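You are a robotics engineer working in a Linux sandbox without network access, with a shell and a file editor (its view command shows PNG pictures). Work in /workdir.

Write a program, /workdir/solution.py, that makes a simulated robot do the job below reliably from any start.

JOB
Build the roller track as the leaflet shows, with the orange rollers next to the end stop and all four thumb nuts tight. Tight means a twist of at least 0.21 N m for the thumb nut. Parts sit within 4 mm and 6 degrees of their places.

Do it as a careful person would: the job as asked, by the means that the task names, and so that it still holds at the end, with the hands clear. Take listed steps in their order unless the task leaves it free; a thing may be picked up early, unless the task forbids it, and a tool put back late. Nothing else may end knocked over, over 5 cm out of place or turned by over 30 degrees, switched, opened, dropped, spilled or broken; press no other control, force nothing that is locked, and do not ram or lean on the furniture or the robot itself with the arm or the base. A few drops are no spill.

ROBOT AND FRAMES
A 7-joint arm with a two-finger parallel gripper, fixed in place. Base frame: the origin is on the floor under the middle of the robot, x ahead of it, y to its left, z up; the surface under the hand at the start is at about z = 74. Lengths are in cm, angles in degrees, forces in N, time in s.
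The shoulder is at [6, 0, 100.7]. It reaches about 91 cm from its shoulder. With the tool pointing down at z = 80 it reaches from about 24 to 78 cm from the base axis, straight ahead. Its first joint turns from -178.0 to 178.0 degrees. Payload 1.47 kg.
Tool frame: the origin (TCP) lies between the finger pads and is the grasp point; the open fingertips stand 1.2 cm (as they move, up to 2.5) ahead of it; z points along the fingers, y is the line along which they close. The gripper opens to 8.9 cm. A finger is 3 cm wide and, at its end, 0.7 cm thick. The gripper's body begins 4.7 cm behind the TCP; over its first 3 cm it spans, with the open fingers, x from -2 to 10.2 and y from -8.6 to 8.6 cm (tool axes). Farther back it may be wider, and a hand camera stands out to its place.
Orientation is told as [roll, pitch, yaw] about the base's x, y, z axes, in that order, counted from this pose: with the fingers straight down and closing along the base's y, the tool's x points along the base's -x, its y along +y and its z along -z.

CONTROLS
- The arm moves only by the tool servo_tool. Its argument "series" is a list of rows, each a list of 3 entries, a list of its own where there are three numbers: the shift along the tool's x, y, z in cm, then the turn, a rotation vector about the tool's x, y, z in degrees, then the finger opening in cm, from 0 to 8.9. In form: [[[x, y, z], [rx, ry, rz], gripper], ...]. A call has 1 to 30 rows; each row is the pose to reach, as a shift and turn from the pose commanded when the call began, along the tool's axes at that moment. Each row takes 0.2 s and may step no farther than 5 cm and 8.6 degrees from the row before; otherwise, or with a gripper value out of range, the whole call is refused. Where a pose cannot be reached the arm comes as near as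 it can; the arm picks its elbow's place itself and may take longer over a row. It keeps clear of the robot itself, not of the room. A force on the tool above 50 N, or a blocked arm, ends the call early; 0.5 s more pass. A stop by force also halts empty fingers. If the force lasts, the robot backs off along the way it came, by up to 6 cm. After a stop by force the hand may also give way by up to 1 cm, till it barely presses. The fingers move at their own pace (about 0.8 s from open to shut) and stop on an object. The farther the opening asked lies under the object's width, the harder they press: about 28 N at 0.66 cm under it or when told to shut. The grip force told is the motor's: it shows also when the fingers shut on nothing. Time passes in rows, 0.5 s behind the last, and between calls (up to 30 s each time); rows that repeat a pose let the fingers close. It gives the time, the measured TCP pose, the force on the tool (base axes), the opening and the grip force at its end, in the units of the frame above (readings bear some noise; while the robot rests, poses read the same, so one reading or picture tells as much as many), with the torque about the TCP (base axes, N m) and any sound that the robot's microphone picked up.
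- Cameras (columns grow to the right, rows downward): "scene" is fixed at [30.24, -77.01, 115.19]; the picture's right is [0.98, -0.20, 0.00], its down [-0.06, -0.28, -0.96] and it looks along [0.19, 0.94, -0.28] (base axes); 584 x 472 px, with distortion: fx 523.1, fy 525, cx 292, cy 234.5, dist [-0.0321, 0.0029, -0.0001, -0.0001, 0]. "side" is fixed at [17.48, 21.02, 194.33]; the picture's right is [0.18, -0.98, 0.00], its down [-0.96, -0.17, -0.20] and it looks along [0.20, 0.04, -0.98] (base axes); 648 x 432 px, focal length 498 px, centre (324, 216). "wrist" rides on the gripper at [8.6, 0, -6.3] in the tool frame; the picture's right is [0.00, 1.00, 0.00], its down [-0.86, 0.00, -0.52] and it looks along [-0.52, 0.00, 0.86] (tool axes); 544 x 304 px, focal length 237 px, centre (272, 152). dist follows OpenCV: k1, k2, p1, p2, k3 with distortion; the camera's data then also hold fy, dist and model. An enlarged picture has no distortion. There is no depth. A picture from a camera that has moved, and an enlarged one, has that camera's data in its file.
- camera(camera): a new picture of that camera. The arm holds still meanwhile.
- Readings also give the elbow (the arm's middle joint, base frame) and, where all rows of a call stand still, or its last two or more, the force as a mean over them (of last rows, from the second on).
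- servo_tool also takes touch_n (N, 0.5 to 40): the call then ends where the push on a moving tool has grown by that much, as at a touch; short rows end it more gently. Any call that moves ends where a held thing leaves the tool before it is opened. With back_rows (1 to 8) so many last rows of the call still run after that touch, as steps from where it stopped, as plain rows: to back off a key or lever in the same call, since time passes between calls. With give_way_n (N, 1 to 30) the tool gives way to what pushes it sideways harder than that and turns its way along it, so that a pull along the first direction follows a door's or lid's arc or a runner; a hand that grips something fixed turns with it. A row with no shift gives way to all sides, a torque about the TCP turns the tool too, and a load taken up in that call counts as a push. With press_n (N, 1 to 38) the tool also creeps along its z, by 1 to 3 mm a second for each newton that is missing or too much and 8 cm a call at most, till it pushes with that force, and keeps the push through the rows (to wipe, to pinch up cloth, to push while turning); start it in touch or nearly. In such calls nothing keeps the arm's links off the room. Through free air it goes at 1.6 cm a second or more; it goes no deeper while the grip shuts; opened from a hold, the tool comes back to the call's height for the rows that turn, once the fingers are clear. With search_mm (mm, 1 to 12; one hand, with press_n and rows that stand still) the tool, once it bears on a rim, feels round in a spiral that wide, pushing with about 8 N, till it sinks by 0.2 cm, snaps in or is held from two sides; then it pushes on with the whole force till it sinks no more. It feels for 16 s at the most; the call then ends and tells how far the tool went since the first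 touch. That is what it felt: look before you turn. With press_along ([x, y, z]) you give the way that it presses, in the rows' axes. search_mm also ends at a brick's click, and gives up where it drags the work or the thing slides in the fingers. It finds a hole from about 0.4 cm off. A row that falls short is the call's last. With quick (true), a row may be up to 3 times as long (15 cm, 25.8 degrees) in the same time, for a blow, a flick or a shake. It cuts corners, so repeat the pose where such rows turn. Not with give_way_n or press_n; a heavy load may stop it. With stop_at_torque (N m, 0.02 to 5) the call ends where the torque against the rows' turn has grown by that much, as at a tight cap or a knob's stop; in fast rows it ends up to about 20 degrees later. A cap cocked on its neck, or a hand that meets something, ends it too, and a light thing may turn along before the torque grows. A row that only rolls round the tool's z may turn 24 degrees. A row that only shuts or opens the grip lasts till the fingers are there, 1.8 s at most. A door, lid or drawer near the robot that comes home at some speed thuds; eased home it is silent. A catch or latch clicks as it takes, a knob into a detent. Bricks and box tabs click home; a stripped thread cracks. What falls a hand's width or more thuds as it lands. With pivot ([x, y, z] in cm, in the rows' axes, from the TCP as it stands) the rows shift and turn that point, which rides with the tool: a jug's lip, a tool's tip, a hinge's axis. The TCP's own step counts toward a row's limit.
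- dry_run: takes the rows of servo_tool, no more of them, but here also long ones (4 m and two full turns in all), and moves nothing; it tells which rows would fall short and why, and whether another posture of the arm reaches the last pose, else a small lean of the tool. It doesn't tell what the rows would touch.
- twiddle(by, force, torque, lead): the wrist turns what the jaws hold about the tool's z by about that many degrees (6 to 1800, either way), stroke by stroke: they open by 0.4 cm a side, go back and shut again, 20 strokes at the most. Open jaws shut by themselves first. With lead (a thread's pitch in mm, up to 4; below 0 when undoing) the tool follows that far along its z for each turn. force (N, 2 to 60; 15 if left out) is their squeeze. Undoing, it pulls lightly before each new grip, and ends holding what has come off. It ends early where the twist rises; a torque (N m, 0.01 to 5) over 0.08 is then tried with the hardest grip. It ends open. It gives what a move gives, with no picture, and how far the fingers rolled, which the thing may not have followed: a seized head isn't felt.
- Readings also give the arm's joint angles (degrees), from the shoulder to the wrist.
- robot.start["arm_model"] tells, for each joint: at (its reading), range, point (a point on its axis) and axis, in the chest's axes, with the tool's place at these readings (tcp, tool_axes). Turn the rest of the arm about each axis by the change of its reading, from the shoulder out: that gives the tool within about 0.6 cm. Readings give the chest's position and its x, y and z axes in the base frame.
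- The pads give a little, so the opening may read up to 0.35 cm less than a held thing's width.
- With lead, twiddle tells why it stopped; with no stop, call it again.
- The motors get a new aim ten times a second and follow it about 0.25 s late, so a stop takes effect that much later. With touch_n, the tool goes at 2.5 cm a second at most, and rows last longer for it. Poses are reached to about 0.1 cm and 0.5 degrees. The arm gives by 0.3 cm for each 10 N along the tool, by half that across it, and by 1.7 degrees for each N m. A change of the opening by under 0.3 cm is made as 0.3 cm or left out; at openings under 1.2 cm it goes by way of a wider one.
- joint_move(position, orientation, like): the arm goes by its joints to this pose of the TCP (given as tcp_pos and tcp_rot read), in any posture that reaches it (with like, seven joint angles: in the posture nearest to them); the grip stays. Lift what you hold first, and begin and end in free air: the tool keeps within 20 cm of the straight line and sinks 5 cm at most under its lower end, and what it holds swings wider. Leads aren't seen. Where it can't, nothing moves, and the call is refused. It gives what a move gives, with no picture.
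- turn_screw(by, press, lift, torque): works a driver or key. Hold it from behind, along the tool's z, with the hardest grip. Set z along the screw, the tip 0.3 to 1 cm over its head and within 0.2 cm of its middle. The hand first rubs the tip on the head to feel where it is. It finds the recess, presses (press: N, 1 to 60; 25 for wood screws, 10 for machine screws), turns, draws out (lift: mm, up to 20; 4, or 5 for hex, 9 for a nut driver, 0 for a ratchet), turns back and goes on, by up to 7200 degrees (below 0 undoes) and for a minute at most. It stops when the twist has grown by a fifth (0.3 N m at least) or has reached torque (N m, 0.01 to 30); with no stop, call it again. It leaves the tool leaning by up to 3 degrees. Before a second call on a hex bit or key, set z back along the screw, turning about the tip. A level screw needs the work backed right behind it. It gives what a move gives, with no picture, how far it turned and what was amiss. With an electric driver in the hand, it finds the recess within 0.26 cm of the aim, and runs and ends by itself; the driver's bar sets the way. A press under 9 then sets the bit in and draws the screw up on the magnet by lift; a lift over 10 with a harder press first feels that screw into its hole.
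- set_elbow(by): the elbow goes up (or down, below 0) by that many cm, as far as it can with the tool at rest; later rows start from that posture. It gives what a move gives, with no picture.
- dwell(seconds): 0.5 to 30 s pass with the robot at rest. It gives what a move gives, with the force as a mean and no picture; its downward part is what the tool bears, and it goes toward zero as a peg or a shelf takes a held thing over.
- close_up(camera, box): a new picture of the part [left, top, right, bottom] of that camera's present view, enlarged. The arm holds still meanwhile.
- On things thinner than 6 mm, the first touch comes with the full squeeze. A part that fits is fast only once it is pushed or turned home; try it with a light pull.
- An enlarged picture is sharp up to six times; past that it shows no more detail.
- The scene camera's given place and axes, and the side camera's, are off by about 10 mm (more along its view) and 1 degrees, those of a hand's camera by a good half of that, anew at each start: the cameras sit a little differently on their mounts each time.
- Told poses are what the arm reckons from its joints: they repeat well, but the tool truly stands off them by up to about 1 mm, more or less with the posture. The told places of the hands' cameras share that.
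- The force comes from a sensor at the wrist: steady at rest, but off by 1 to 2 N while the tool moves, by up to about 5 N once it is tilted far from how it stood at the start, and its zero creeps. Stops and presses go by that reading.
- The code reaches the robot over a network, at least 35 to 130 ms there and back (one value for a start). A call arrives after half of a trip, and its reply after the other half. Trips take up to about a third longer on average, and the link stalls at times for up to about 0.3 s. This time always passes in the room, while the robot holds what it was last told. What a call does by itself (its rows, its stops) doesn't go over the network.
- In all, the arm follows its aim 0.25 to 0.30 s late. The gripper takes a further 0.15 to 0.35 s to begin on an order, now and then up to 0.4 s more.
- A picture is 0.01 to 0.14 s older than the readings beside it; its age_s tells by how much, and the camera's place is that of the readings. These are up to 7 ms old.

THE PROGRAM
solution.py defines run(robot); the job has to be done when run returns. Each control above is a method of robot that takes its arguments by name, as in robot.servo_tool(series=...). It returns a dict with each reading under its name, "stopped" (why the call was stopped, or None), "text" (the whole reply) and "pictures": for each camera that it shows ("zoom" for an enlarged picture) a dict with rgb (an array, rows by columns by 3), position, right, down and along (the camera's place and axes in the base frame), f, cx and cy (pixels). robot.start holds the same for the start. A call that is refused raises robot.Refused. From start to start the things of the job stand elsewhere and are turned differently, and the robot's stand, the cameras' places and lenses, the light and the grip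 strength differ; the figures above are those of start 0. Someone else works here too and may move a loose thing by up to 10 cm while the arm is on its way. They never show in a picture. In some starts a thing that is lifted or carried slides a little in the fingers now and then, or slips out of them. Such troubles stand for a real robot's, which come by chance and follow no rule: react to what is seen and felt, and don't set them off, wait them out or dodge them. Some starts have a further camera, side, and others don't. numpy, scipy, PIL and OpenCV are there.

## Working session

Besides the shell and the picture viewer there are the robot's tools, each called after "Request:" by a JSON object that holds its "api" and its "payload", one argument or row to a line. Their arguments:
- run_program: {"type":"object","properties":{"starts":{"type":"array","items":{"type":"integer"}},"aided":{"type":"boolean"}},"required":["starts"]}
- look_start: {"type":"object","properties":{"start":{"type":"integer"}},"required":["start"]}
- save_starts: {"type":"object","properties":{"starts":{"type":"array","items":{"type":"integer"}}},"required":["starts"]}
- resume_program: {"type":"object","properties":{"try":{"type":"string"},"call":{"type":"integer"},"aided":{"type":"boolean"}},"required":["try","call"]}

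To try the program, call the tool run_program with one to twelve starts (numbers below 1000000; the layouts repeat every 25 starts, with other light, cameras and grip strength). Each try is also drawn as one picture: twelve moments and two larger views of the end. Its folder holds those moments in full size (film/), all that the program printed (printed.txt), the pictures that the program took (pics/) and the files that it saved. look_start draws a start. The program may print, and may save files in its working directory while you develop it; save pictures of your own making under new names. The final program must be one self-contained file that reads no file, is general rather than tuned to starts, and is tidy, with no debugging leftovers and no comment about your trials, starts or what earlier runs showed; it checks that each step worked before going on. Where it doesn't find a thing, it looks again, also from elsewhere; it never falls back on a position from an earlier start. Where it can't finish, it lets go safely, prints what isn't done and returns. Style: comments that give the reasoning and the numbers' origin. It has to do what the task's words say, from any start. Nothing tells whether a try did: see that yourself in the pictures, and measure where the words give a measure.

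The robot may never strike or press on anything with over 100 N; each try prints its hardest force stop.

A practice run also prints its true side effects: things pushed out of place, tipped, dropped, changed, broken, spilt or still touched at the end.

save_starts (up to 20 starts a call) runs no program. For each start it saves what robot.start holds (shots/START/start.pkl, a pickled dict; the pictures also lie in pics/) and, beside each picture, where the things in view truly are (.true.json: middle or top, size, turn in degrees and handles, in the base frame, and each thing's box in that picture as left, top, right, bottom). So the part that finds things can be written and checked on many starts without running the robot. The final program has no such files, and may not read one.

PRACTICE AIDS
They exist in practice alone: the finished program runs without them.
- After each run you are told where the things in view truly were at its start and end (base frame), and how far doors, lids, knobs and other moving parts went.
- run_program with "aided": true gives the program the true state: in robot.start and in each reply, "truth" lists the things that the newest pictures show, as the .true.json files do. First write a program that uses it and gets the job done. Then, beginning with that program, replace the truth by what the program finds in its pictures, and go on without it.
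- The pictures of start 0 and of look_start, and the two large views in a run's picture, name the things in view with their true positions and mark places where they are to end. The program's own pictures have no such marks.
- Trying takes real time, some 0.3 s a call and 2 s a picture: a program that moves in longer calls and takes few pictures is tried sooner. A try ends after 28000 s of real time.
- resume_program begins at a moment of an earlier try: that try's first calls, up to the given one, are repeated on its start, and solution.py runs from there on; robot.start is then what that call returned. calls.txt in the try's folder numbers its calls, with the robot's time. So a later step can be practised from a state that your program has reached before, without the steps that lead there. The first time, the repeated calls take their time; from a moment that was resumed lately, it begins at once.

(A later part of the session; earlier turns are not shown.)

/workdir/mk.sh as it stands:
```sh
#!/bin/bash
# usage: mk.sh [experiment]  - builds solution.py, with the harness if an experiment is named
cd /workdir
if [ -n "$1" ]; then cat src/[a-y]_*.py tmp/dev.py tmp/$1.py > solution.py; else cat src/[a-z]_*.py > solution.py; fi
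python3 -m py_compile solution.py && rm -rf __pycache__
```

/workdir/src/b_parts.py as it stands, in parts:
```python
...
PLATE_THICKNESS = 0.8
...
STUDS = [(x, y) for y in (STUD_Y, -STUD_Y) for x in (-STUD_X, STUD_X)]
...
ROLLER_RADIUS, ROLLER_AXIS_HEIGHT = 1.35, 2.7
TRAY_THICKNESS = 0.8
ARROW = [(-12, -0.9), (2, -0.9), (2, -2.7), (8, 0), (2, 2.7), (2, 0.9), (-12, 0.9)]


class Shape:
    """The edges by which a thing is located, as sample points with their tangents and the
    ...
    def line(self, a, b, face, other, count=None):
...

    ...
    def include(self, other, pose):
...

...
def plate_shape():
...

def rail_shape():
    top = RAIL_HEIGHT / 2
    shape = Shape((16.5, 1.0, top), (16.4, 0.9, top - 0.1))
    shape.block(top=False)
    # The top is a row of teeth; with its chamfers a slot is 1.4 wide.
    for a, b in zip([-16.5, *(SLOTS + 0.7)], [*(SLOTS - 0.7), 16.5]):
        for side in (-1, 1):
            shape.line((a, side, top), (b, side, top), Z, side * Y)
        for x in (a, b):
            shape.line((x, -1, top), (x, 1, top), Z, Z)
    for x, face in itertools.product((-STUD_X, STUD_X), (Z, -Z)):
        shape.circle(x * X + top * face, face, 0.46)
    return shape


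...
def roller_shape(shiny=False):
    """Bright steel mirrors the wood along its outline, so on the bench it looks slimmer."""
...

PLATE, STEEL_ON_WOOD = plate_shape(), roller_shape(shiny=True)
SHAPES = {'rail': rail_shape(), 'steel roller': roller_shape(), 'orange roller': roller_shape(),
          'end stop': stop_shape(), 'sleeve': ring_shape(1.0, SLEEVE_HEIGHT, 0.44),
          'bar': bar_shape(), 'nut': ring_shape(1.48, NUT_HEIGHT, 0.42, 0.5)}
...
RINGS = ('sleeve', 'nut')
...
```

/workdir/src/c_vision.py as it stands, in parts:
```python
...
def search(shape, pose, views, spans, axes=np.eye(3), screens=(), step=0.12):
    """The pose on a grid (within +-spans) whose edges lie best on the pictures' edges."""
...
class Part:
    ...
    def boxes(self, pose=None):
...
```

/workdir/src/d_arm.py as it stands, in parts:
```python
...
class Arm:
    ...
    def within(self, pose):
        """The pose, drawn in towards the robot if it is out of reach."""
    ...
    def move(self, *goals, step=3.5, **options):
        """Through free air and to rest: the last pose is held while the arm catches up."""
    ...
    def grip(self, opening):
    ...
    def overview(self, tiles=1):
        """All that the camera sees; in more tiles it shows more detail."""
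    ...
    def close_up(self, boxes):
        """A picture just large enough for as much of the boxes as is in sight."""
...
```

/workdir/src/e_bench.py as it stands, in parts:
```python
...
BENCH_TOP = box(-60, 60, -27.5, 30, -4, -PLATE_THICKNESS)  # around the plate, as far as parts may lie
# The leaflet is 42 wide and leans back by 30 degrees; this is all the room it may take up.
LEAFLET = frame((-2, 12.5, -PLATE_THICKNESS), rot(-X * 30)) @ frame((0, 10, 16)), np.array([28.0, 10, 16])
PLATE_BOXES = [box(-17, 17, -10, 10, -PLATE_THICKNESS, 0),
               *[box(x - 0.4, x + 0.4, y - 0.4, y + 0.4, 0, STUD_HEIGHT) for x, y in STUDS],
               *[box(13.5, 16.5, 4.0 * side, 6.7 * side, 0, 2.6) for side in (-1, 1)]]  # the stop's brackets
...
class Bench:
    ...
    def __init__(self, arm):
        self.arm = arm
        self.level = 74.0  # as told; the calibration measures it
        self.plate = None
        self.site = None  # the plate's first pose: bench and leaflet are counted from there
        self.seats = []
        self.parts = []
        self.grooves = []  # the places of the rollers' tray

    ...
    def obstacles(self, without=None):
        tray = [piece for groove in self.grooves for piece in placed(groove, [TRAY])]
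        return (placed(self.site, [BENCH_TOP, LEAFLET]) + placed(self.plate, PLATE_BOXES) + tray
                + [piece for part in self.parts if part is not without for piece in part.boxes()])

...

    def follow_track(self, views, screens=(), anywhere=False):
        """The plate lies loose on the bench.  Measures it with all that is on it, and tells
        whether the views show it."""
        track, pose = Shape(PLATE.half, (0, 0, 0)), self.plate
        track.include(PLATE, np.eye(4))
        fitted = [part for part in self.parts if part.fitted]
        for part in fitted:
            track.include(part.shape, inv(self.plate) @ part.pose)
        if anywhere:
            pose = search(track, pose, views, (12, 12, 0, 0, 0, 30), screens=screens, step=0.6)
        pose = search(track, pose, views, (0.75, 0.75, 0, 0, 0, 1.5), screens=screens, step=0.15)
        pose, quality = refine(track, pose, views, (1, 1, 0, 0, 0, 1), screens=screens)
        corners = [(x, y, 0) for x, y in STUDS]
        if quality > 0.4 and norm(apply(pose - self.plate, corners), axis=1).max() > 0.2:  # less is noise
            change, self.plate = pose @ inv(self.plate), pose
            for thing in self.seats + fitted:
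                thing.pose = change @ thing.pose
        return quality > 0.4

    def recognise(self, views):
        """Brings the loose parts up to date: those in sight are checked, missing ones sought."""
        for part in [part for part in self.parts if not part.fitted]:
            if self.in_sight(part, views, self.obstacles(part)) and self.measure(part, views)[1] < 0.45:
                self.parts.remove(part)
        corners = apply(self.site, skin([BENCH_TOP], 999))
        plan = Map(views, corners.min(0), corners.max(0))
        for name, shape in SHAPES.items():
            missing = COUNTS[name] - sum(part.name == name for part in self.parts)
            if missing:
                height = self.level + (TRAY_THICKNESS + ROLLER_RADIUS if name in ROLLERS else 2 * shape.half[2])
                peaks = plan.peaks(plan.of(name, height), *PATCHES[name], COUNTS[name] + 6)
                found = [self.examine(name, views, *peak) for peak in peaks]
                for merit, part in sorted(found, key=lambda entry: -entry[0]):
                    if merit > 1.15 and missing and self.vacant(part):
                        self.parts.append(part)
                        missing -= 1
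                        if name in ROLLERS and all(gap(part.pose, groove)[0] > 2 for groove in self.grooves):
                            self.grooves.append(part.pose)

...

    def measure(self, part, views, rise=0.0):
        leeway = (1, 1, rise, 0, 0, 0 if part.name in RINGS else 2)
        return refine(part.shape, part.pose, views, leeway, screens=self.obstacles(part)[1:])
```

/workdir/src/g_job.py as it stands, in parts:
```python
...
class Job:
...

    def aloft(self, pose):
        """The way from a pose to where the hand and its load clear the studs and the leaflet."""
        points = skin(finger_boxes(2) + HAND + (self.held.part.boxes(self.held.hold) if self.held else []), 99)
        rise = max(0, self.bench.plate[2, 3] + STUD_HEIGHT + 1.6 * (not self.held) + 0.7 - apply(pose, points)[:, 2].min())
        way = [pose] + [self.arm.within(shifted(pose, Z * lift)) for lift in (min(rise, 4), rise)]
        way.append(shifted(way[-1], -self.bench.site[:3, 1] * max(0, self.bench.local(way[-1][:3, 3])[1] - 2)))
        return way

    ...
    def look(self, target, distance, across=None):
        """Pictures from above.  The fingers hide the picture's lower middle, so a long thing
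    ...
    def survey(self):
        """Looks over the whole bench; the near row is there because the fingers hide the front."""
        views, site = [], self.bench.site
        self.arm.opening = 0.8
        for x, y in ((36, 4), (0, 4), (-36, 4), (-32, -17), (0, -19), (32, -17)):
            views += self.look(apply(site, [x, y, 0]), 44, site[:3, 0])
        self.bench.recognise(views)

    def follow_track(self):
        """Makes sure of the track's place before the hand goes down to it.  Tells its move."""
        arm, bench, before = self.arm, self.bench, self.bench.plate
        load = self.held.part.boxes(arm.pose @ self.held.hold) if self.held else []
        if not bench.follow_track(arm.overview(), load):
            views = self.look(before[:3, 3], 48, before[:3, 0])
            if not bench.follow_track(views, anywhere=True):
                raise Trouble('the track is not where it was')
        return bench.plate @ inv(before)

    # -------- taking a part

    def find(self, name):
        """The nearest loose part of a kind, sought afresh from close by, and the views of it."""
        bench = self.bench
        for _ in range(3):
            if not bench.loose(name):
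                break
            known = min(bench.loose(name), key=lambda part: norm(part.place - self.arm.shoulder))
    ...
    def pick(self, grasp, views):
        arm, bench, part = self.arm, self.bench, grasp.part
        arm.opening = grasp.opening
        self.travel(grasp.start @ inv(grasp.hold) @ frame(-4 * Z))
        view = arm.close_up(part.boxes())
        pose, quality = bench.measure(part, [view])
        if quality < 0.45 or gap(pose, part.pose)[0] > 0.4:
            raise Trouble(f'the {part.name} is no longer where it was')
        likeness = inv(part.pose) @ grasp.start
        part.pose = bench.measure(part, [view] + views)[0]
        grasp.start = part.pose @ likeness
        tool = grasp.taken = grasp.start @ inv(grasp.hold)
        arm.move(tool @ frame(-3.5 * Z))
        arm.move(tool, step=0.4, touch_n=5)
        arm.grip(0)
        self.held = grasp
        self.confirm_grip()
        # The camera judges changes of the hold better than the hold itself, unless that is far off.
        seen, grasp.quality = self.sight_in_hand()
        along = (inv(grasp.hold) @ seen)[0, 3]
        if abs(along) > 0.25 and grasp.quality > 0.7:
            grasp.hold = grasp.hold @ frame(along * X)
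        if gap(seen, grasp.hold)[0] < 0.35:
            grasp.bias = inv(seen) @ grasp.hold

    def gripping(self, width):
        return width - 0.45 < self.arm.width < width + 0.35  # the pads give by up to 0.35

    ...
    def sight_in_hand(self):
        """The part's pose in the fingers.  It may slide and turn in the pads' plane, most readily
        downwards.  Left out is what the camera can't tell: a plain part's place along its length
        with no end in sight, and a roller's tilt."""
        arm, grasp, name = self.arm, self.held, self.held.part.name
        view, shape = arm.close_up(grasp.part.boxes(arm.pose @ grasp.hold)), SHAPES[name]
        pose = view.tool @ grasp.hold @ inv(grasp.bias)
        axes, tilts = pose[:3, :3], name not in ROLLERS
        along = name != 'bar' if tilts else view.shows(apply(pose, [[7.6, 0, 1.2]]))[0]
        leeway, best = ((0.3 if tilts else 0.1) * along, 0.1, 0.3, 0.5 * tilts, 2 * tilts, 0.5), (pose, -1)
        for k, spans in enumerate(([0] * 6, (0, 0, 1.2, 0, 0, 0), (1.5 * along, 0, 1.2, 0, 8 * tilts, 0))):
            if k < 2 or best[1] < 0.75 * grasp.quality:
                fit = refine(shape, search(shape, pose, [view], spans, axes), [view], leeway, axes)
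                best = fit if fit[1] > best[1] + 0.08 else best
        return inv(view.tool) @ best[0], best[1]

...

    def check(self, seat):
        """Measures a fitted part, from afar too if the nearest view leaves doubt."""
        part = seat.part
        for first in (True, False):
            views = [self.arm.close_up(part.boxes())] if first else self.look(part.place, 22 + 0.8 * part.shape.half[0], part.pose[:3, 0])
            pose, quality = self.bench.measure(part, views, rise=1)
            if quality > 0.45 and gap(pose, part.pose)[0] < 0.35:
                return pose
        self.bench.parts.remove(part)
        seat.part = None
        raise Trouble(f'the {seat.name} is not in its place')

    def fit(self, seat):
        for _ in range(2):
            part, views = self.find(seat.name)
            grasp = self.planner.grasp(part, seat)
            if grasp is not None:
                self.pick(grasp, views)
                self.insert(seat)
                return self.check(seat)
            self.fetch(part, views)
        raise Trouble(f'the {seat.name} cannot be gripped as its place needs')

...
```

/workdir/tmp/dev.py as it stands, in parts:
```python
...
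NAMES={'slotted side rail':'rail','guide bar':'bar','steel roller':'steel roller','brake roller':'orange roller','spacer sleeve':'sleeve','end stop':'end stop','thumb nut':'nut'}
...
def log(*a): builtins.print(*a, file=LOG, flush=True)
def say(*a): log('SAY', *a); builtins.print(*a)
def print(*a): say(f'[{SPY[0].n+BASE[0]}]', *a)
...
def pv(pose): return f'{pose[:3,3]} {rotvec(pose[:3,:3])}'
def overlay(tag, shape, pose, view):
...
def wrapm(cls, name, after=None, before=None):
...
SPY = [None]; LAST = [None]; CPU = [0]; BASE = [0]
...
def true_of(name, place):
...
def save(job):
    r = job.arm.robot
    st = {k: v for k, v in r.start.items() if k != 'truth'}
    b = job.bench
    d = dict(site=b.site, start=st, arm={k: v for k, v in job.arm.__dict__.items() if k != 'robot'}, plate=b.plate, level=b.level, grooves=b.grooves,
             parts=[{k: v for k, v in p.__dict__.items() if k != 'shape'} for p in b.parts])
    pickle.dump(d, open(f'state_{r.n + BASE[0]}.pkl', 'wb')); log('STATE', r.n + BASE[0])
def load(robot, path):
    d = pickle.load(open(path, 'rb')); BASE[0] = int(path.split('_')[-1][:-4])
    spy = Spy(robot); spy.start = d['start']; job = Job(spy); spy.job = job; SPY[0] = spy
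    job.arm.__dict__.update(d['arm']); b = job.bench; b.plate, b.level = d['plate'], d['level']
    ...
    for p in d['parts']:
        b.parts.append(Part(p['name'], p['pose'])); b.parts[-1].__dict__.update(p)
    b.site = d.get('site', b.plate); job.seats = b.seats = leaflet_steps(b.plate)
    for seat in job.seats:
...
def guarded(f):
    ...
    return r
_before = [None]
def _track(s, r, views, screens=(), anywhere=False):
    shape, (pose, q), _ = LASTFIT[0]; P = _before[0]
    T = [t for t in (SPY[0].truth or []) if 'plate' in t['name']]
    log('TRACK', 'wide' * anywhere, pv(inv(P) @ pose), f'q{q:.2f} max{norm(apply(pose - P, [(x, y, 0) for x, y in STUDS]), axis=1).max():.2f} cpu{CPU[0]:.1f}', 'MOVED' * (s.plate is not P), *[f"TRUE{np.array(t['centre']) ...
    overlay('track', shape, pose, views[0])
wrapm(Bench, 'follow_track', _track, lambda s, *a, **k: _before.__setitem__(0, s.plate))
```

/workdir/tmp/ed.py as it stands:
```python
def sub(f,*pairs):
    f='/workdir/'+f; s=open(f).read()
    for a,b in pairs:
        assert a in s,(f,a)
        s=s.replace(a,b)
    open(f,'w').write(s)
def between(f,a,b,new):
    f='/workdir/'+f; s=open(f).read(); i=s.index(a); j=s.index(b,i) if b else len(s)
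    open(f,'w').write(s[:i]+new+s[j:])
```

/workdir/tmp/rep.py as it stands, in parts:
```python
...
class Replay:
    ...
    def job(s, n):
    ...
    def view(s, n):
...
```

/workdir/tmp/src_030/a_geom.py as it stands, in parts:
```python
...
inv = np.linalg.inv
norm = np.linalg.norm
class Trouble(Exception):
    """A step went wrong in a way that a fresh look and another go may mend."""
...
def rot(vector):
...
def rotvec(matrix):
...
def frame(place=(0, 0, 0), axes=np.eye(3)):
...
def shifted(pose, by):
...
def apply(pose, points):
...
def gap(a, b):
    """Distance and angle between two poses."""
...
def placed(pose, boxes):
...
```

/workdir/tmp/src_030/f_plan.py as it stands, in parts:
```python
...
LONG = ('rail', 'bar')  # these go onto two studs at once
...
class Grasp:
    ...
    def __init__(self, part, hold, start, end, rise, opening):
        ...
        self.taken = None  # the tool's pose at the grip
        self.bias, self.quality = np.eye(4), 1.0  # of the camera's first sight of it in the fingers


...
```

View /workdir/tmp/g.png

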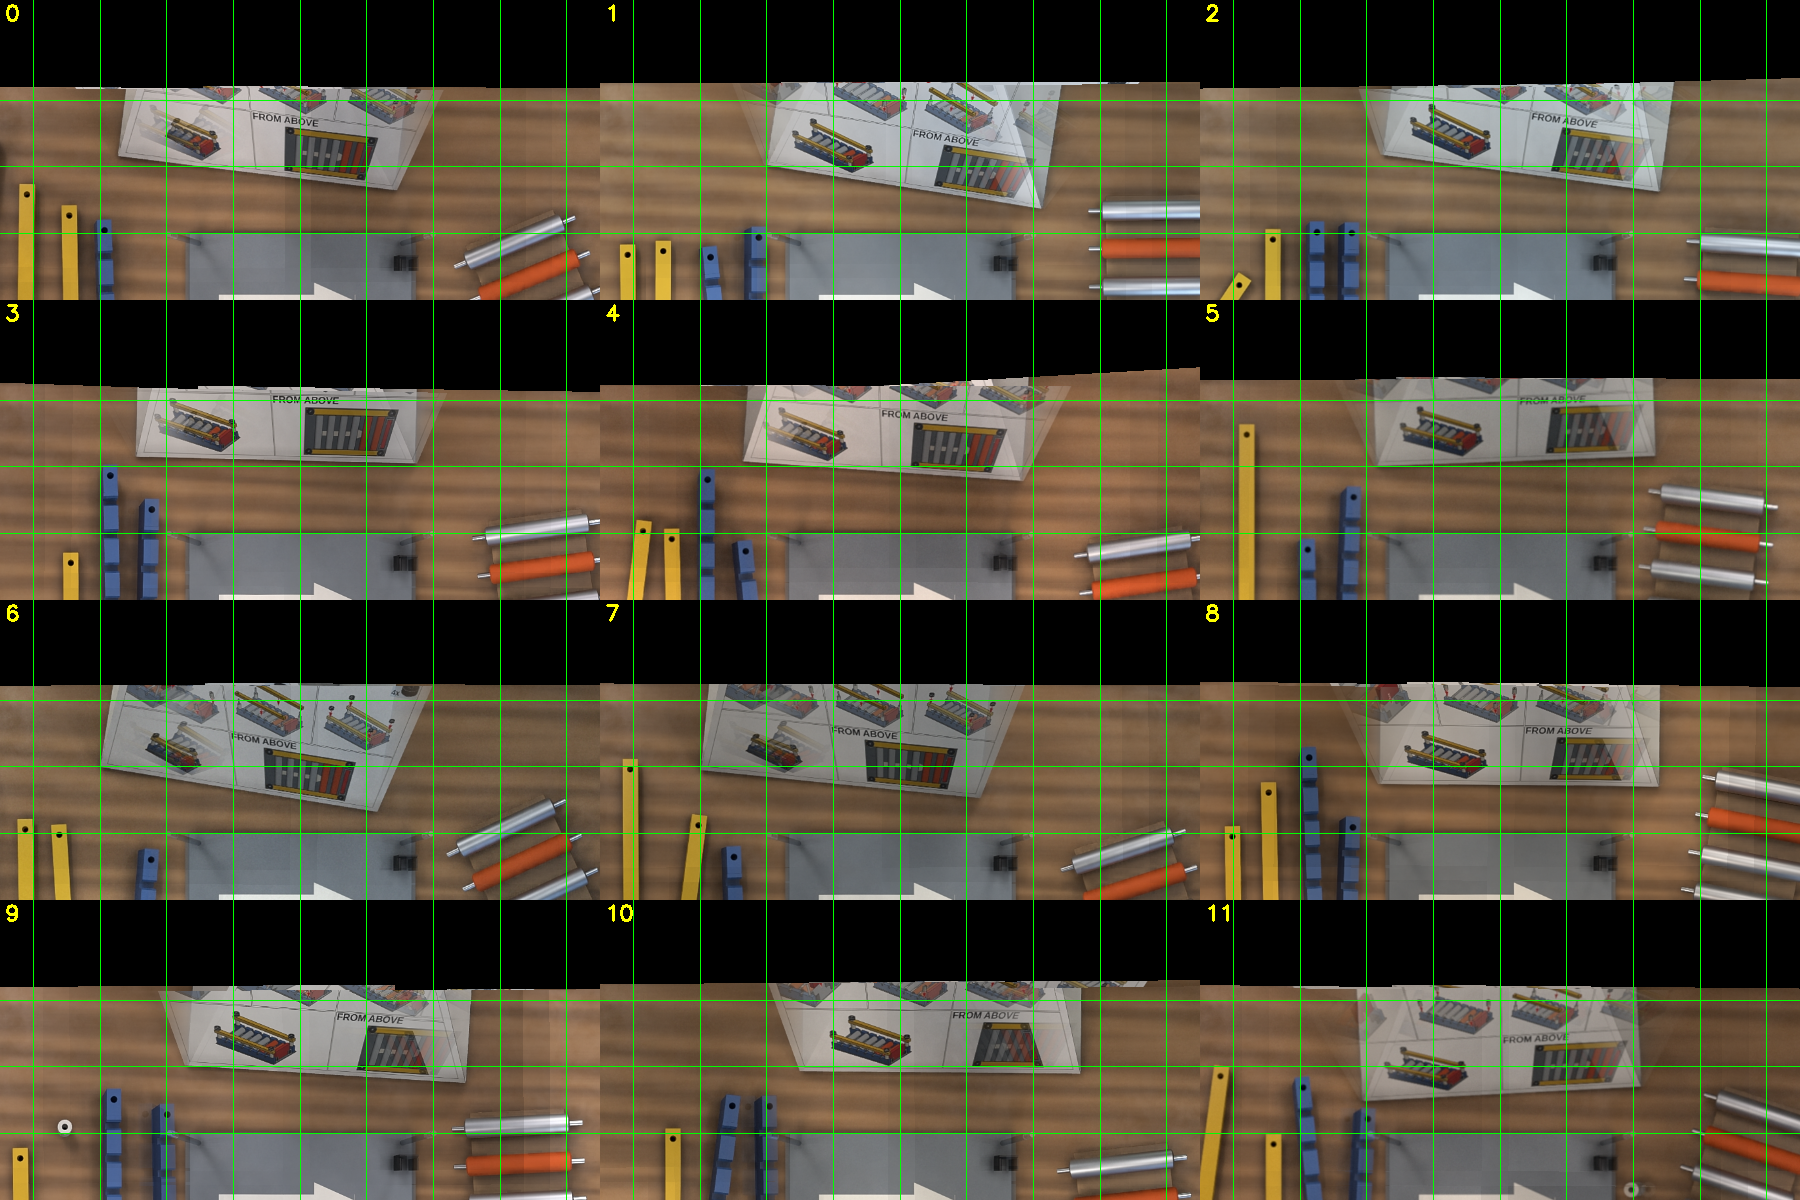

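```bash
cd /workdir; python3 - <<'E'
exec(open('/workdir/tmp/ed.py').read())
sub('src/b_parts.py',("def rail_shape():","""def leaflet_shape():
    \"\"\"The foot of the leaflet, which is 42 wide, and the lower part of its sides.\"\"\"
    shape, face = Shape((21, 0, 0), (0, 0, 0)), LEAN @ -Y
    shape.line(-28 * X, 28 * X, face, face, count=40)  # its samples span the middle 70 %
    for end in (21 * X, -21 * X):
        shape.line(end, end + LEAN @ Z * 9, face, face, count=20)
    return shape


def rail_shape():"""),
("TRAY_THICKNESS = 0.8\n","TRAY_THICKNESS = 0.8\nLEAN = rot(-X * 30)  # of the leaflet, which stands behind the plate\n"),
("PLATE, STEEL_ON_WOOD = plate_shape(), roller_shape(shiny=True)","PLATE, LEAFLET, STEEL_ON_WOOD = plate_shape(), leaflet_shape(), roller_shape(shiny=True)"))
between('src/e_bench.py',"# The leaflet is 42 wide","PLATE_BOXES","LEAFLET_BOX = frame(axes=LEAN) @ frame((0, 8.5, 16)), np.array([22.5, 10, 16])  # with its prop and a margin\n")
sub('src/e_bench.py',("bench and leaflet are counted from there","the bench is counted from there\n        self.leaflet = None"),
("placed(self.site, [BENCH_TOP, LEAFLET]) + placed(self.plate, PLATE_BOXES) + tray\n","placed(self.site, [BENCH_TOP]) + placed(self.leaflet, [LEAFLET_BOX]) + placed(self.plate, PLATE_BOXES)\n                + tray "),
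("                + tray                 + [piece","                + tray + [piece"),
("    def follow_track(","""    def locate_leaflet(self, views):
        pose, axes = self.site @ frame((0, 19, -PLATE_THICKNESS)), self.site[:3, :3]
        pose = search(LEAFLET, pose, views, (14, 8, 0, 0, 0, 16), axes, step=0.4)
        pose, quality = refine(LEAFLET, pose, views, (1, 1, 0, 0, 0, 1))
        if quality < 0.3:
            raise Trouble('the leaflet is not to be seen')
        self.leaflet = pose

    def follow_track("""))
E
cat > tmp/t35.py <<'E'
exec(open('/workdir/tmp/rep.py').read())
_r=refine
def refine(*a,**k):
    global LASTFIT
    LASTFIT=_r(*a,**k); return LASTFIT
for run in [f'029_start{i}' for i in range(12)]+[f'031_start{i}' for i in (25,26,28,30,32,10)]:
    r=Replay(run); n0=r.states[0][1]; job=r.job(n0); b=job.bench
    vs=[r.view(n) for n in [n for n in sorted(r.pics) if n<=n0][-24:]]
    t=time.time()
    try: b.locate_leaflet(vs)
    except Trouble as e: print(e)
    d=inv(b.site)@LASTFIT[0]; print(run,apply(d,[[-21,0,0],[21,0,0]])[:,:2].ravel(),rotvec(d[:3,:3])[2].round(1),round(LASTFIT[1],2),round(time.time()-t,1))
E
python3 tmp/t35.py
```

```text
029_start0 [-27.8   21.66  13.89  16.61] -6.9 0.67 1.5
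029_start1 [-20.4   20.27  21.1   13.85] -8.8 0.62 1.7
029_start2 [-17.53  21.83  24.1   16.29] -7.6 0.8 1.4
029_start3 [-24.61  21.59  17.38  20.56] -1.4 0.73 1.4
029_start4 [-23.59  20.87  18.31  17.93] -4.0 0.68 1.4
029_start5 [-18.45  20.17  23.52  21.69] 2.1 0.72 1.3
029_start6 [-30.43  20.04  11.04  13.38] -9.1 0.85 1.4
029_start7 [-30.34  19.54  11.46  15.44] -5.6 0.71 1.2
029_start8 [-18.38  17.46  23.62  17.2 ] -0.3 0.64 1.3
029_start9 [-16.76  20.23  25.16  17.59] -3.6 0.8 1.3
029_start10 [-15.    19.54  26.99  18.62] -1.3 0.45 1.4
029_start11 [-20.45  14.93  21.49  17.11] 3.0 0.79 1.3
031_start25 [-27.8   21.64  13.9   16.62] -6.9 0.81 1.3
031_start26 [-20.38  20.28  21.12  13.83] -8.8 0.81 1.4
031_start28 [-24.97  21.59  17.02  20.57] -1.4 0.51 1.4
031_start30 [-18.91  20.2   23.06  21.78] 2.1 0.8 1.4
031_start32 [-30.36  19.56  11.43  15.45] -5.6 0.81 1.5
031_start10 [-14.93  19.5   27.05  18.42] -1.5 0.44 1.2
```

```bash
cd /workdir; python3 - <<'E'
exec(open('/workdir/tmp/ed.py').read())
between('src/e_bench.py',"    def follow_track(","    def recognise",'''    def see_track(self, views, screens=(), anywhere=False):
        """The plate's pose, measured with all that is fitted to it, and how far that puts the
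        studs from where they were (inf if the views don't show the track)."""
        track, pose = Shape(PLATE.half, (0, 0, 0)), self.plate
        track.include(PLATE, np.eye(4))
        for part in self.parts:
            if part.fitted:
                track.include(part.shape, inv(self.plate) @ part.pose)
        if anywhere:
            pose = search(track, pose, views, (12, 12, 0, 0, 0, 30), screens=screens, step=0.6)
        pose = search(track, pose, views, (0.75, 0.75, 0, 0, 0, 1.5), screens=screens, step=0.15)
        pose, quality = refine(track, pose, views, (1, 1, 0, 0, 0, 1), screens=screens)
        moved = norm(apply(pose - self.plate, [(x, y, 0) for x, y in STUDS]), axis=1).max()
        return pose, moved if quality > 0.4 else np.inf

    def move_track(self, pose):
        for thing in self.seats + [part for part in self.parts if part.fitted]:
            thing.pose = pose @ inv(self.plate) @ thing.pose
        self.plate = pose

''')
between('src/g_job.py',"    def follow_track(","    # -------- taking",'''    def follow_track(self):
        """The plate lies loose on the bench, so its place is made sure of before the hand goes
        down to it.  A near view scatters by 0.2; a move is measured from above.  Tells the move."""
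        arm, bench, before = self.arm, self.bench, self.bench.plate
        if bench.see_track(arm.overview(), self.load())[1] > 0.25:
            views = self.look(before[:3, 3], 40, before[:3, 0])
            pose, moved = bench.see_track(views, self.load(), anywhere=True)
            if moved == np.inf:
                raise Trouble('the track is not where it was')
            if moved > 0.2:
                bench.move_track(pose)
        return bench.plate @ inv(before)

''')
sub('src/g_job.py',("""        self.bench.recognise(views)

    def follow""","""        self.bench.locate_leaflet(views)
        self.bench.recognise(views)

    def follow"""),
("    def aloft(self, pose):","""    def load(self):
        return self.held.part.boxes(self.arm.pose @ self.held.hold) if self.held else []

    def aloft(self, pose):"""),
("view, shape = arm.close_up(grasp.part.boxes(arm.pose @ grasp.hold)), SHAPES[name]","view, shape = arm.close_up(self.load()), SHAPES[name]"))
between('src/g_job.py',"        # The camera judges changes","    def gripping","""        # The camera judges changes of the hold better than the hold itself, unless that is far off.
        seen, quality = self.sight_in_hand()
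        along = (inv(grasp.hold) @ seen)[0, 3]
        if abs(along) > 0.25 and quality > 0.7:
            grasp.hold = grasp.hold @ frame(along * X)
        if gap(seen, grasp.hold)[0] < 0.35 and quality > 0.45:
            grasp.bias, grasp.quality = inv(seen) @ grasp.hold, quality

""")
sub('src/f_plan.py',("self.bias, self.quality = np.eye(4), 1.0","self.bias, self.quality = np.eye(4), 0.8"))
between('src/g_job.py',"    def check(","    def fit(",'''    def check(self, seat):
        """Measures a fitted part, from afar too if the nearest view leaves doubt.  One that has
        caught on something stands at least 1.2 too high."""
        part = seat.part
        for distance in (0, 22 + 0.8 * part.shape.half[0], 35):
            views = self.look(part.place, distance, part.pose[:3, 0]) if distance else [self.arm.close_up(part.boxes())]
            screens, axes, along = self.bench.obstacles(part)[1:], part.pose[:3, :3], part.name not in LONG
            pose = search(part.shape, part.pose, views, (0.3 * along, 0.3, 0, 0, 0, 0), axes, screens, 0.1)
            pose, quality = refine(part.shape, pose, views, (0.3 * along, 0.3, 0.5, 0, 0, 0.5), axes, screens)
            error = (inv(part.pose) @ pose)[:3, 3]
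            if quality > 0.5 and norm(error[:2]) < 0.4 and abs(error[2]) < 0.6:
                return pose
        self.bench.parts.remove(part)
        seat.part = None
        raise Trouble(f'the {seat.name} is not in its place')

''')
sub('src/e_bench.py',("""    def measure(self, part, views, rise=0.0):
        leeway = (1, 1, rise, 0, 0, 0 if part.name in RINGS else 2)""","""    def measure(self, part, views):
        leeway = (1, 1, 0, 0, 0, 0 if part.name in RINGS else 2)"""))

sub('tmp/dev.py',("d = dict(site=b.site,","d = dict(leaflet=b.leaflet, site=b.site,"),
("b.site = d.get('site', b.plate);","b.site = d.get('site', b.plate); b.leaflet = d.get('leaflet', b.site @ frame((0, 19, -0.8)));"))
sub('tmp/rep.py',("b.site = d.get('site', b.plate);","b.site = d.get('site', b.plate); b.leaflet = d.get('leaflet', b.site @ frame((0, 19, -0.8)));"))
between('tmp/dev.py',"_before = [None]",None,'''def _track(s, r, views, screens=(), anywhere=False):
    shape, (pose, q), _ = LASTFIT[0]; P = s.plate
    log('TRACK', 'wide' * anywhere, pv(inv(P) @ pose), f'q{q:.2f} max{min(r[1], 99):.2f} cpu{CPU[0]:.1f}')
    if r[1] > 0.25: overlay('track', shape, pose, views[0])
wrapm(Bench, 'see_track', _track)
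wrapm(Bench, 'move_track', lambda s, r, pose: log('MOVED'))
wrapm(Bench, 'locate_leaflet', lambda s, r, v: log('LEAFLET', pv(inv(s.site) @ s.leaflet), LASTFIT[0][1][1]))
_check = Job.check
def check(s, seat):
    part = seat.part
    try: return _check(s, seat)
    finally:
        shape, (pose, q), views = LASTFIT[0]
        log('MEASURE', part.name, 'fitted', pv(inv(part.pose) @ pose), f'q{q:.2f}', len(views), true_of(part.name, part.place))
        overlay('seat', shape, pose, views[0])
Job.check = check
''')
E
cat > tmp/x2.py <<'E'
def run(robot):
    job = load(robot, '/workdir/runs/031_start32/state_STATE.pkl')
    arm, bench = job.arm, job.bench
    def go():
        for name, heights in (('steel roller', (5, 9, 12, 9)), ('orange roller', (9, 12)), ('sleeve', (4, 6, 9, 12)), ('nut', (4, 6, 9, 12)), ('end stop', (9,)), ('bar', (9, 12))):
            for h in heights:
                try:
                    part, views = job.find(name)
                    seat = [s for s in bench.seats if s.name == name][0]
                    grasp = job.planner.grasp(part, seat)
                    job.pick(grasp, views)
                    arm.move(arm.within(shifted(arm.aim, Z * h)))
                    arm.grip(grasp.width + 1); job.held = None
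                    arm.reading = arm.robot.dwell(seconds=2)
                    v = job.look(part.place, 35)
                    T = [t for t in SPY[0].truth if NAMES.get(t['name']) == name]
                    cv2.imwrite(f'drop_{name[:3]}_{SPY[0].n}.jpg', arm.overview()[0].rgb[..., ::-1])
                    T = sorted([t for t in SPY[0].truth if NAMES.get(t['name']) == name], key=lambda t: norm(t['centre'] - part.place))[:1]
                    say('DROP', name, h, [(np.array(t['centre']) - part.place, t['tilt']) for t in T])
                    part.fitted = True
                except Trouble as e:
                    say(e); job.held = None
    guarded(go)
E
grep STATE -B1 runs/031_start32/log.txt | head -9; sed -i 's/state_STATE/state_XX/' tmp/x2.py
```

```text
==== rail [0.  8.5 1.8]
STATE 65
--
==== rail [ 0.  -8.5  1.8]
STATE 91
--
==== steel roller [-11.5   0.    2.7]
STATE 114
--
```

```bash
cd /workdir; sed -i 's/state_XX/state_114/' tmp/x2.py; ./mk.sh x2
```

```text
(no output)
```

Request:
{"api": "resume_program", "payload": {
  "try": "runs/031_start32",
  "call": 114,
  "aided": true
}}

```text
start 32: the program ran to its end; ended at 689 s after 338 calls; force stops 0; side effects: none; picture: runs/032_start32/film.png
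truly, at the start (base frame, cm): slotted side rail middle [18.0, 66.9, 75.8], turned 48.0 degrees; guide bar middle [25.6, 51.6, 74.8], turned 38.0 degrees; slotted side rail middle [27.2, 43.2, 75.8], turned 47.0 degrees; guide bar middle [25.7, 62.9, 74.8], turned 45.0 degrees; steel roller middle [67.8, -11.0, 76.2], turned 0.0 degrees; steel roller middle [72.7, -1.4, 76.2], turned 0.0 degrees; steel roller middle [75.2, 3.4, 76.2], turned 0.0 degrees; steel roller middle [80.2, 13.0, 76.2], turned 0.0 degrees; brake roller middle [70.3, -6.2, 76.2], turned 0.0 degrees; brake roller middle [77.7, 8.2, 76.2], turned 0.0 degrees; spacer sleeve middle [45.5, 14.6, 75.5], turned -28.0 degrees; spacer sleeve middle [29.5, 28.9, 75.5], turned -52.0 degrees; spacer sleeve middle [40.4, 21.6, 75.5], turned -167.0 degrees; spacer sleeve middle [64.0, 14.5, 75.5], turned -33.0 degrees; end stop middle [50.8, 5.0, 77.1], turned 63.0 degrees; thumb nut middle [28.7, 35.1, 74.8], turned -144.0 degrees
truly, at the end (base frame, cm): slotted side rail middle [45.3, 25.5, 76.6], turned -45.0 degrees; guide bar middle [25.7, 51.6, 74.8], turned 37.0 degrees; slotted side rail middle [57.4, 37.5, 76.6], turned -45.0 degrees; guide bar middle [25.7, 62.8, 74.8], turned 46.0 degrees; steel roller middle [67.8, -11.0, 76.2], turned -115.0 degrees; steel roller middle [72.7, -1.4, 76.2], turned -25.0 degrees; steel roller middle [75.2, 3.4, 76.2], turned 63.0 degrees; steel roller middle [80.1, 13.0, 76.2], turned -117.0 degrees; brake roller middle [70.2, -6.1, 76.2], turned 63.0 degrees; brake roller middle [77.7, 8.1, 76.2], turned -117.0 degrees; spacer sleeve middle [45.5, 14.6, 75.5], turned -26.0 degrees; spacer sleeve middle [26.6, 29.4, 75.5], turned -49.0 degrees; spacer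 sleeve middle [40.4, 21.6, 75.5], turned 171.0 degrees; spacer sleeve middle [57.3, 9.6, 75.5], turned -34.0 degrees; end stop middle [51.0, 4.9, 77.1], turned 63.0 degrees; thumb nut middle [28.6, 35.4, 74.8], turned -153.0 degrees
[ WARN:0@92.757] global loadsave.cpp:1063 imwrite_ Unsupported depth image for selected encoder is fallbacked to CV_8U.
DROP steel roller 5 [(array([0.02, 0.14, 0.02]), 90)]
DROP steel roller 9 [(array([-0.08,  0.07,  0.02]), 90)]
[173] ['heard: thud']
DROP steel roller 12 [(array([-0.03,  0.09,  0.02]), 90)]
[193] ['heard: thud']
DROP steel roller 9 [(array([-0.09,  0.09,  0.02]), 90)]
[213] ['heard: thud']
DROP orange roller 9 [(array([-0.1 ,  0.17,  0.02]), 90)]
[234] ['heard: thud']
DROP orange roller 12 [(array([-0.05, -0.03,  0.02]), 90)]
DROP sleeve 4 [(array([-0.03,  0.09, -0.03]), 0)]
DROP sleeve 6 [(array([-0.04,  0.01, -0.03]), 0)]
[294] ['heard: thud']
DROP sleeve 9 [(array([-0.03,  0.  , -0.03]), 0)]
the sleeve is no longer where it was
DROP nut 4 [(array([-2.53, 15.71, -0.03]), 0)]
DROP nut 6 [(array([-10.5 ,  22.43,  -0.03]), 0)]
DROP nut 9 [(array([-7.01,  8.71, -0.03]), 0)]
[381] ['heard: thud']
DROP nut 12 [(array([-0.12,  0.37, -0.03]), 0)]
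DROP end stop 9 [(array([ 0.13, -0.05, -0.03]), 0)]
[423] ['heard: thud']
DROP bar 9 [(array([ 0.01,  0.02, -0.03]), 0)]
[445] ['heard: thud']
DROP bar 12 [(array([-0.06, -0.03, -0.03]), 0)]
```

```bash
cd /workdir; grep -n "SAY\|PLAN\|RECOG\|MEASURE" runs/032_start32/log.txt | sed -n '/PLAN sleeve/,$p' | cut -c1-150; cd runs/032_start32; python3 ../../tmp/grid.py ../../tmp/g.png 3 600 drop_sle*.jpg drop_nut*.jpg drop_end*.jpg
```

```text
98:PLAN sleeve at [-13.6  -17.18   0.7 ] p-0 tip[ 0.   0.  -0.5] r0/0 sw-21/-5 o3.2 cpu1.3
100:MEASURE sleeve loose [-0.   -0.01  0.  ] [0. 0. 0.] q1.00 TRUE[-0.03 -0.02 -0.03] yaw-52.0 tilt0
109:SAY DROP sleeve 4 [(array([-0.03,  0.09, -0.03]), 0)]
111:RECOGNISE 19 cpu1.2
112:PLAN sleeve at [ -0.7  -14.65   0.7 ] p-0 tip[ 0.   0.  -0.5] r0/0 sw-2/-5 o3.2 cpu1.5
114:MEASURE sleeve loose [-0.01  0.01  0.  ] [0. 0. 0.] q1.00 TRUE[-0.04  0.01 -0.03] yaw-167.0 tilt0
123:SAY DROP sleeve 6 [(array([-0.04,  0.01, -0.03]), 0)]
125:RECOGNISE 19 cpu1.2
126:PLAN sleeve at [  7.84 -15.99   0.7 ] p-0 tip[ 0.   0.  -0.5] r0/0 sw-5/-5 o3.2 cpu1.4
128:MEASURE sleeve loose [0.02 0.01 0.  ] [0. 0. 0.] q1.00 TRUE[-0.03  0.01 -0.03] yaw-28.0 tilt0
135:SAY [294] ['heard: thud']
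138:SAY DROP sleeve 9 [(array([-0.03,  0.  , -0.03]), 0)]
140:RECOGNISE 19 cpu1.0
141:PLAN sleeve at [21.01 -3.01  0.7 ] p-0 tip[ 0.   0.  -0.5] r0/0 sw1/-5 o3.2 cpu1.5
143:MEASURE sleeve loose [-0.01  0.03  0.  ] [0. 0. 0.] q0.02 TRUE[-6.72 -4.86 -0.03] yaw-34.0 tilt0
144:SAY the sleeve is no longer where it was
146:RECOGNISE 19 cpu1.0
147:PLAN nut at [ -5.67 -22.72   0.  ] p-0 tip[ 0.    0.   -0.53] r0/0 sw7/-5 o4.1 cpu0.2
149:MEASURE nut loose [0.02 0.02 0.  ] [0. 0. 0.] q0.98 
158:SAY DROP nut 4 [(array([-2.53, 15.71, -0.03]), 0)]
160:RECOGNISE 19 cpu0.9
161:PLAN nut at [  4.72 -21.83   0.  ] p-0 tip[ 0.    0.   -0.53] r0/0 sw-6/-5 o4.1 cpu0.3
163:MEASURE nut loose [ 0.03 -0.02  0.  ] [0. 0. 0.] q1.00 
172:SAY DROP nut 6 [(array([-10.5 ,  22.43,  -0.03]), 0)]
174:RECOGNISE 19 cpu0.8
175:PLAN nut at [ -7.43 -14.59   0.  ] p-0 tip[ 0.    0.   -0.53] r0/0 sw3/-5 o4.1 cpu0.3
177:MEASURE nut loose [-0.02  0.02  0.  ] [0. 0. 0.] q1.00 
186:SAY DROP nut 9 [(array([-7.01,  8.71, -0.03]), 0)]
188:RECOGNISE 19 cpu0.8
189:PLAN nut at [-18.5  -13.44   0.  ] p-0 tip[ 0.    0.   -0.53] r0/0 sw-12/-5 o4.1 cpu0.3
191:MEASURE nut loose [0.02 0.01 0.  ] [0. 0. 0.] q1.00 TRUE[-0.01  0.08 -0.03] yaw-144.0 tilt0
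198:SAY [381] ['heard: thud']
201:SAY DROP nut 12 [(array([-0.12,  0.37, -0.03]), 0)]
203:RECOGNISE 19 cpu2.0
204:PLAN end stop at [ 18.45 -19.03   2.3 ] p-0 tip[0.  0.  1.2] r0/0 sw-33/25 o2.8 cpu0.0
207:MEASURE end stop loose [ 0.05 -0.    0.  ] [ 0.    0.   -0.14] q0.76 TRUE[-0.08  0.05 -0.03] yaw63.0 tilt0
216:SAY DROP end stop 9 [(array([ 0.13, -0.05, -0.03]), 0)]
218:RECOGNISE 19 cpu3.0
219:PLAN bar at [-32.33  -3.86   0.  ] p-0 tip[ 0.    0.   -0.55] r0/0 sw-31/-81 o3.4000000000000004 cpu0.1
222:MEASURE bar loose [0.01 0.06 0.  ] [ 0.    0.   -0.05] q1.00 TRUE[-0.1   0.03 -0.03] yaw38.0 tilt0
229:SAY [423] ['heard: thud']
233:SAY DROP bar 9 [(array([ 0.01,  0.02, -0.03]), 0)]
235:RECOGNISE 19 cpu2.9
236:PLAN bar at [-40.24   4.14   0.  ] p-0 tip[ 0.    0.   -0.55] r0/0 sw-27/-81 o3.4000000000000004 cpu0.1
239:MEASURE bar loose [0.   0.02 0.  ] [ 0.    0.   -0.02] q1.00 TRUE[-0.06  0.07 -0.03] yaw45.0 tilt0
246:SAY [445] ['heard: thud']
249:SAY DROP bar 12 [(array([-0.06, -0.03, -0.03]), 0)]
```

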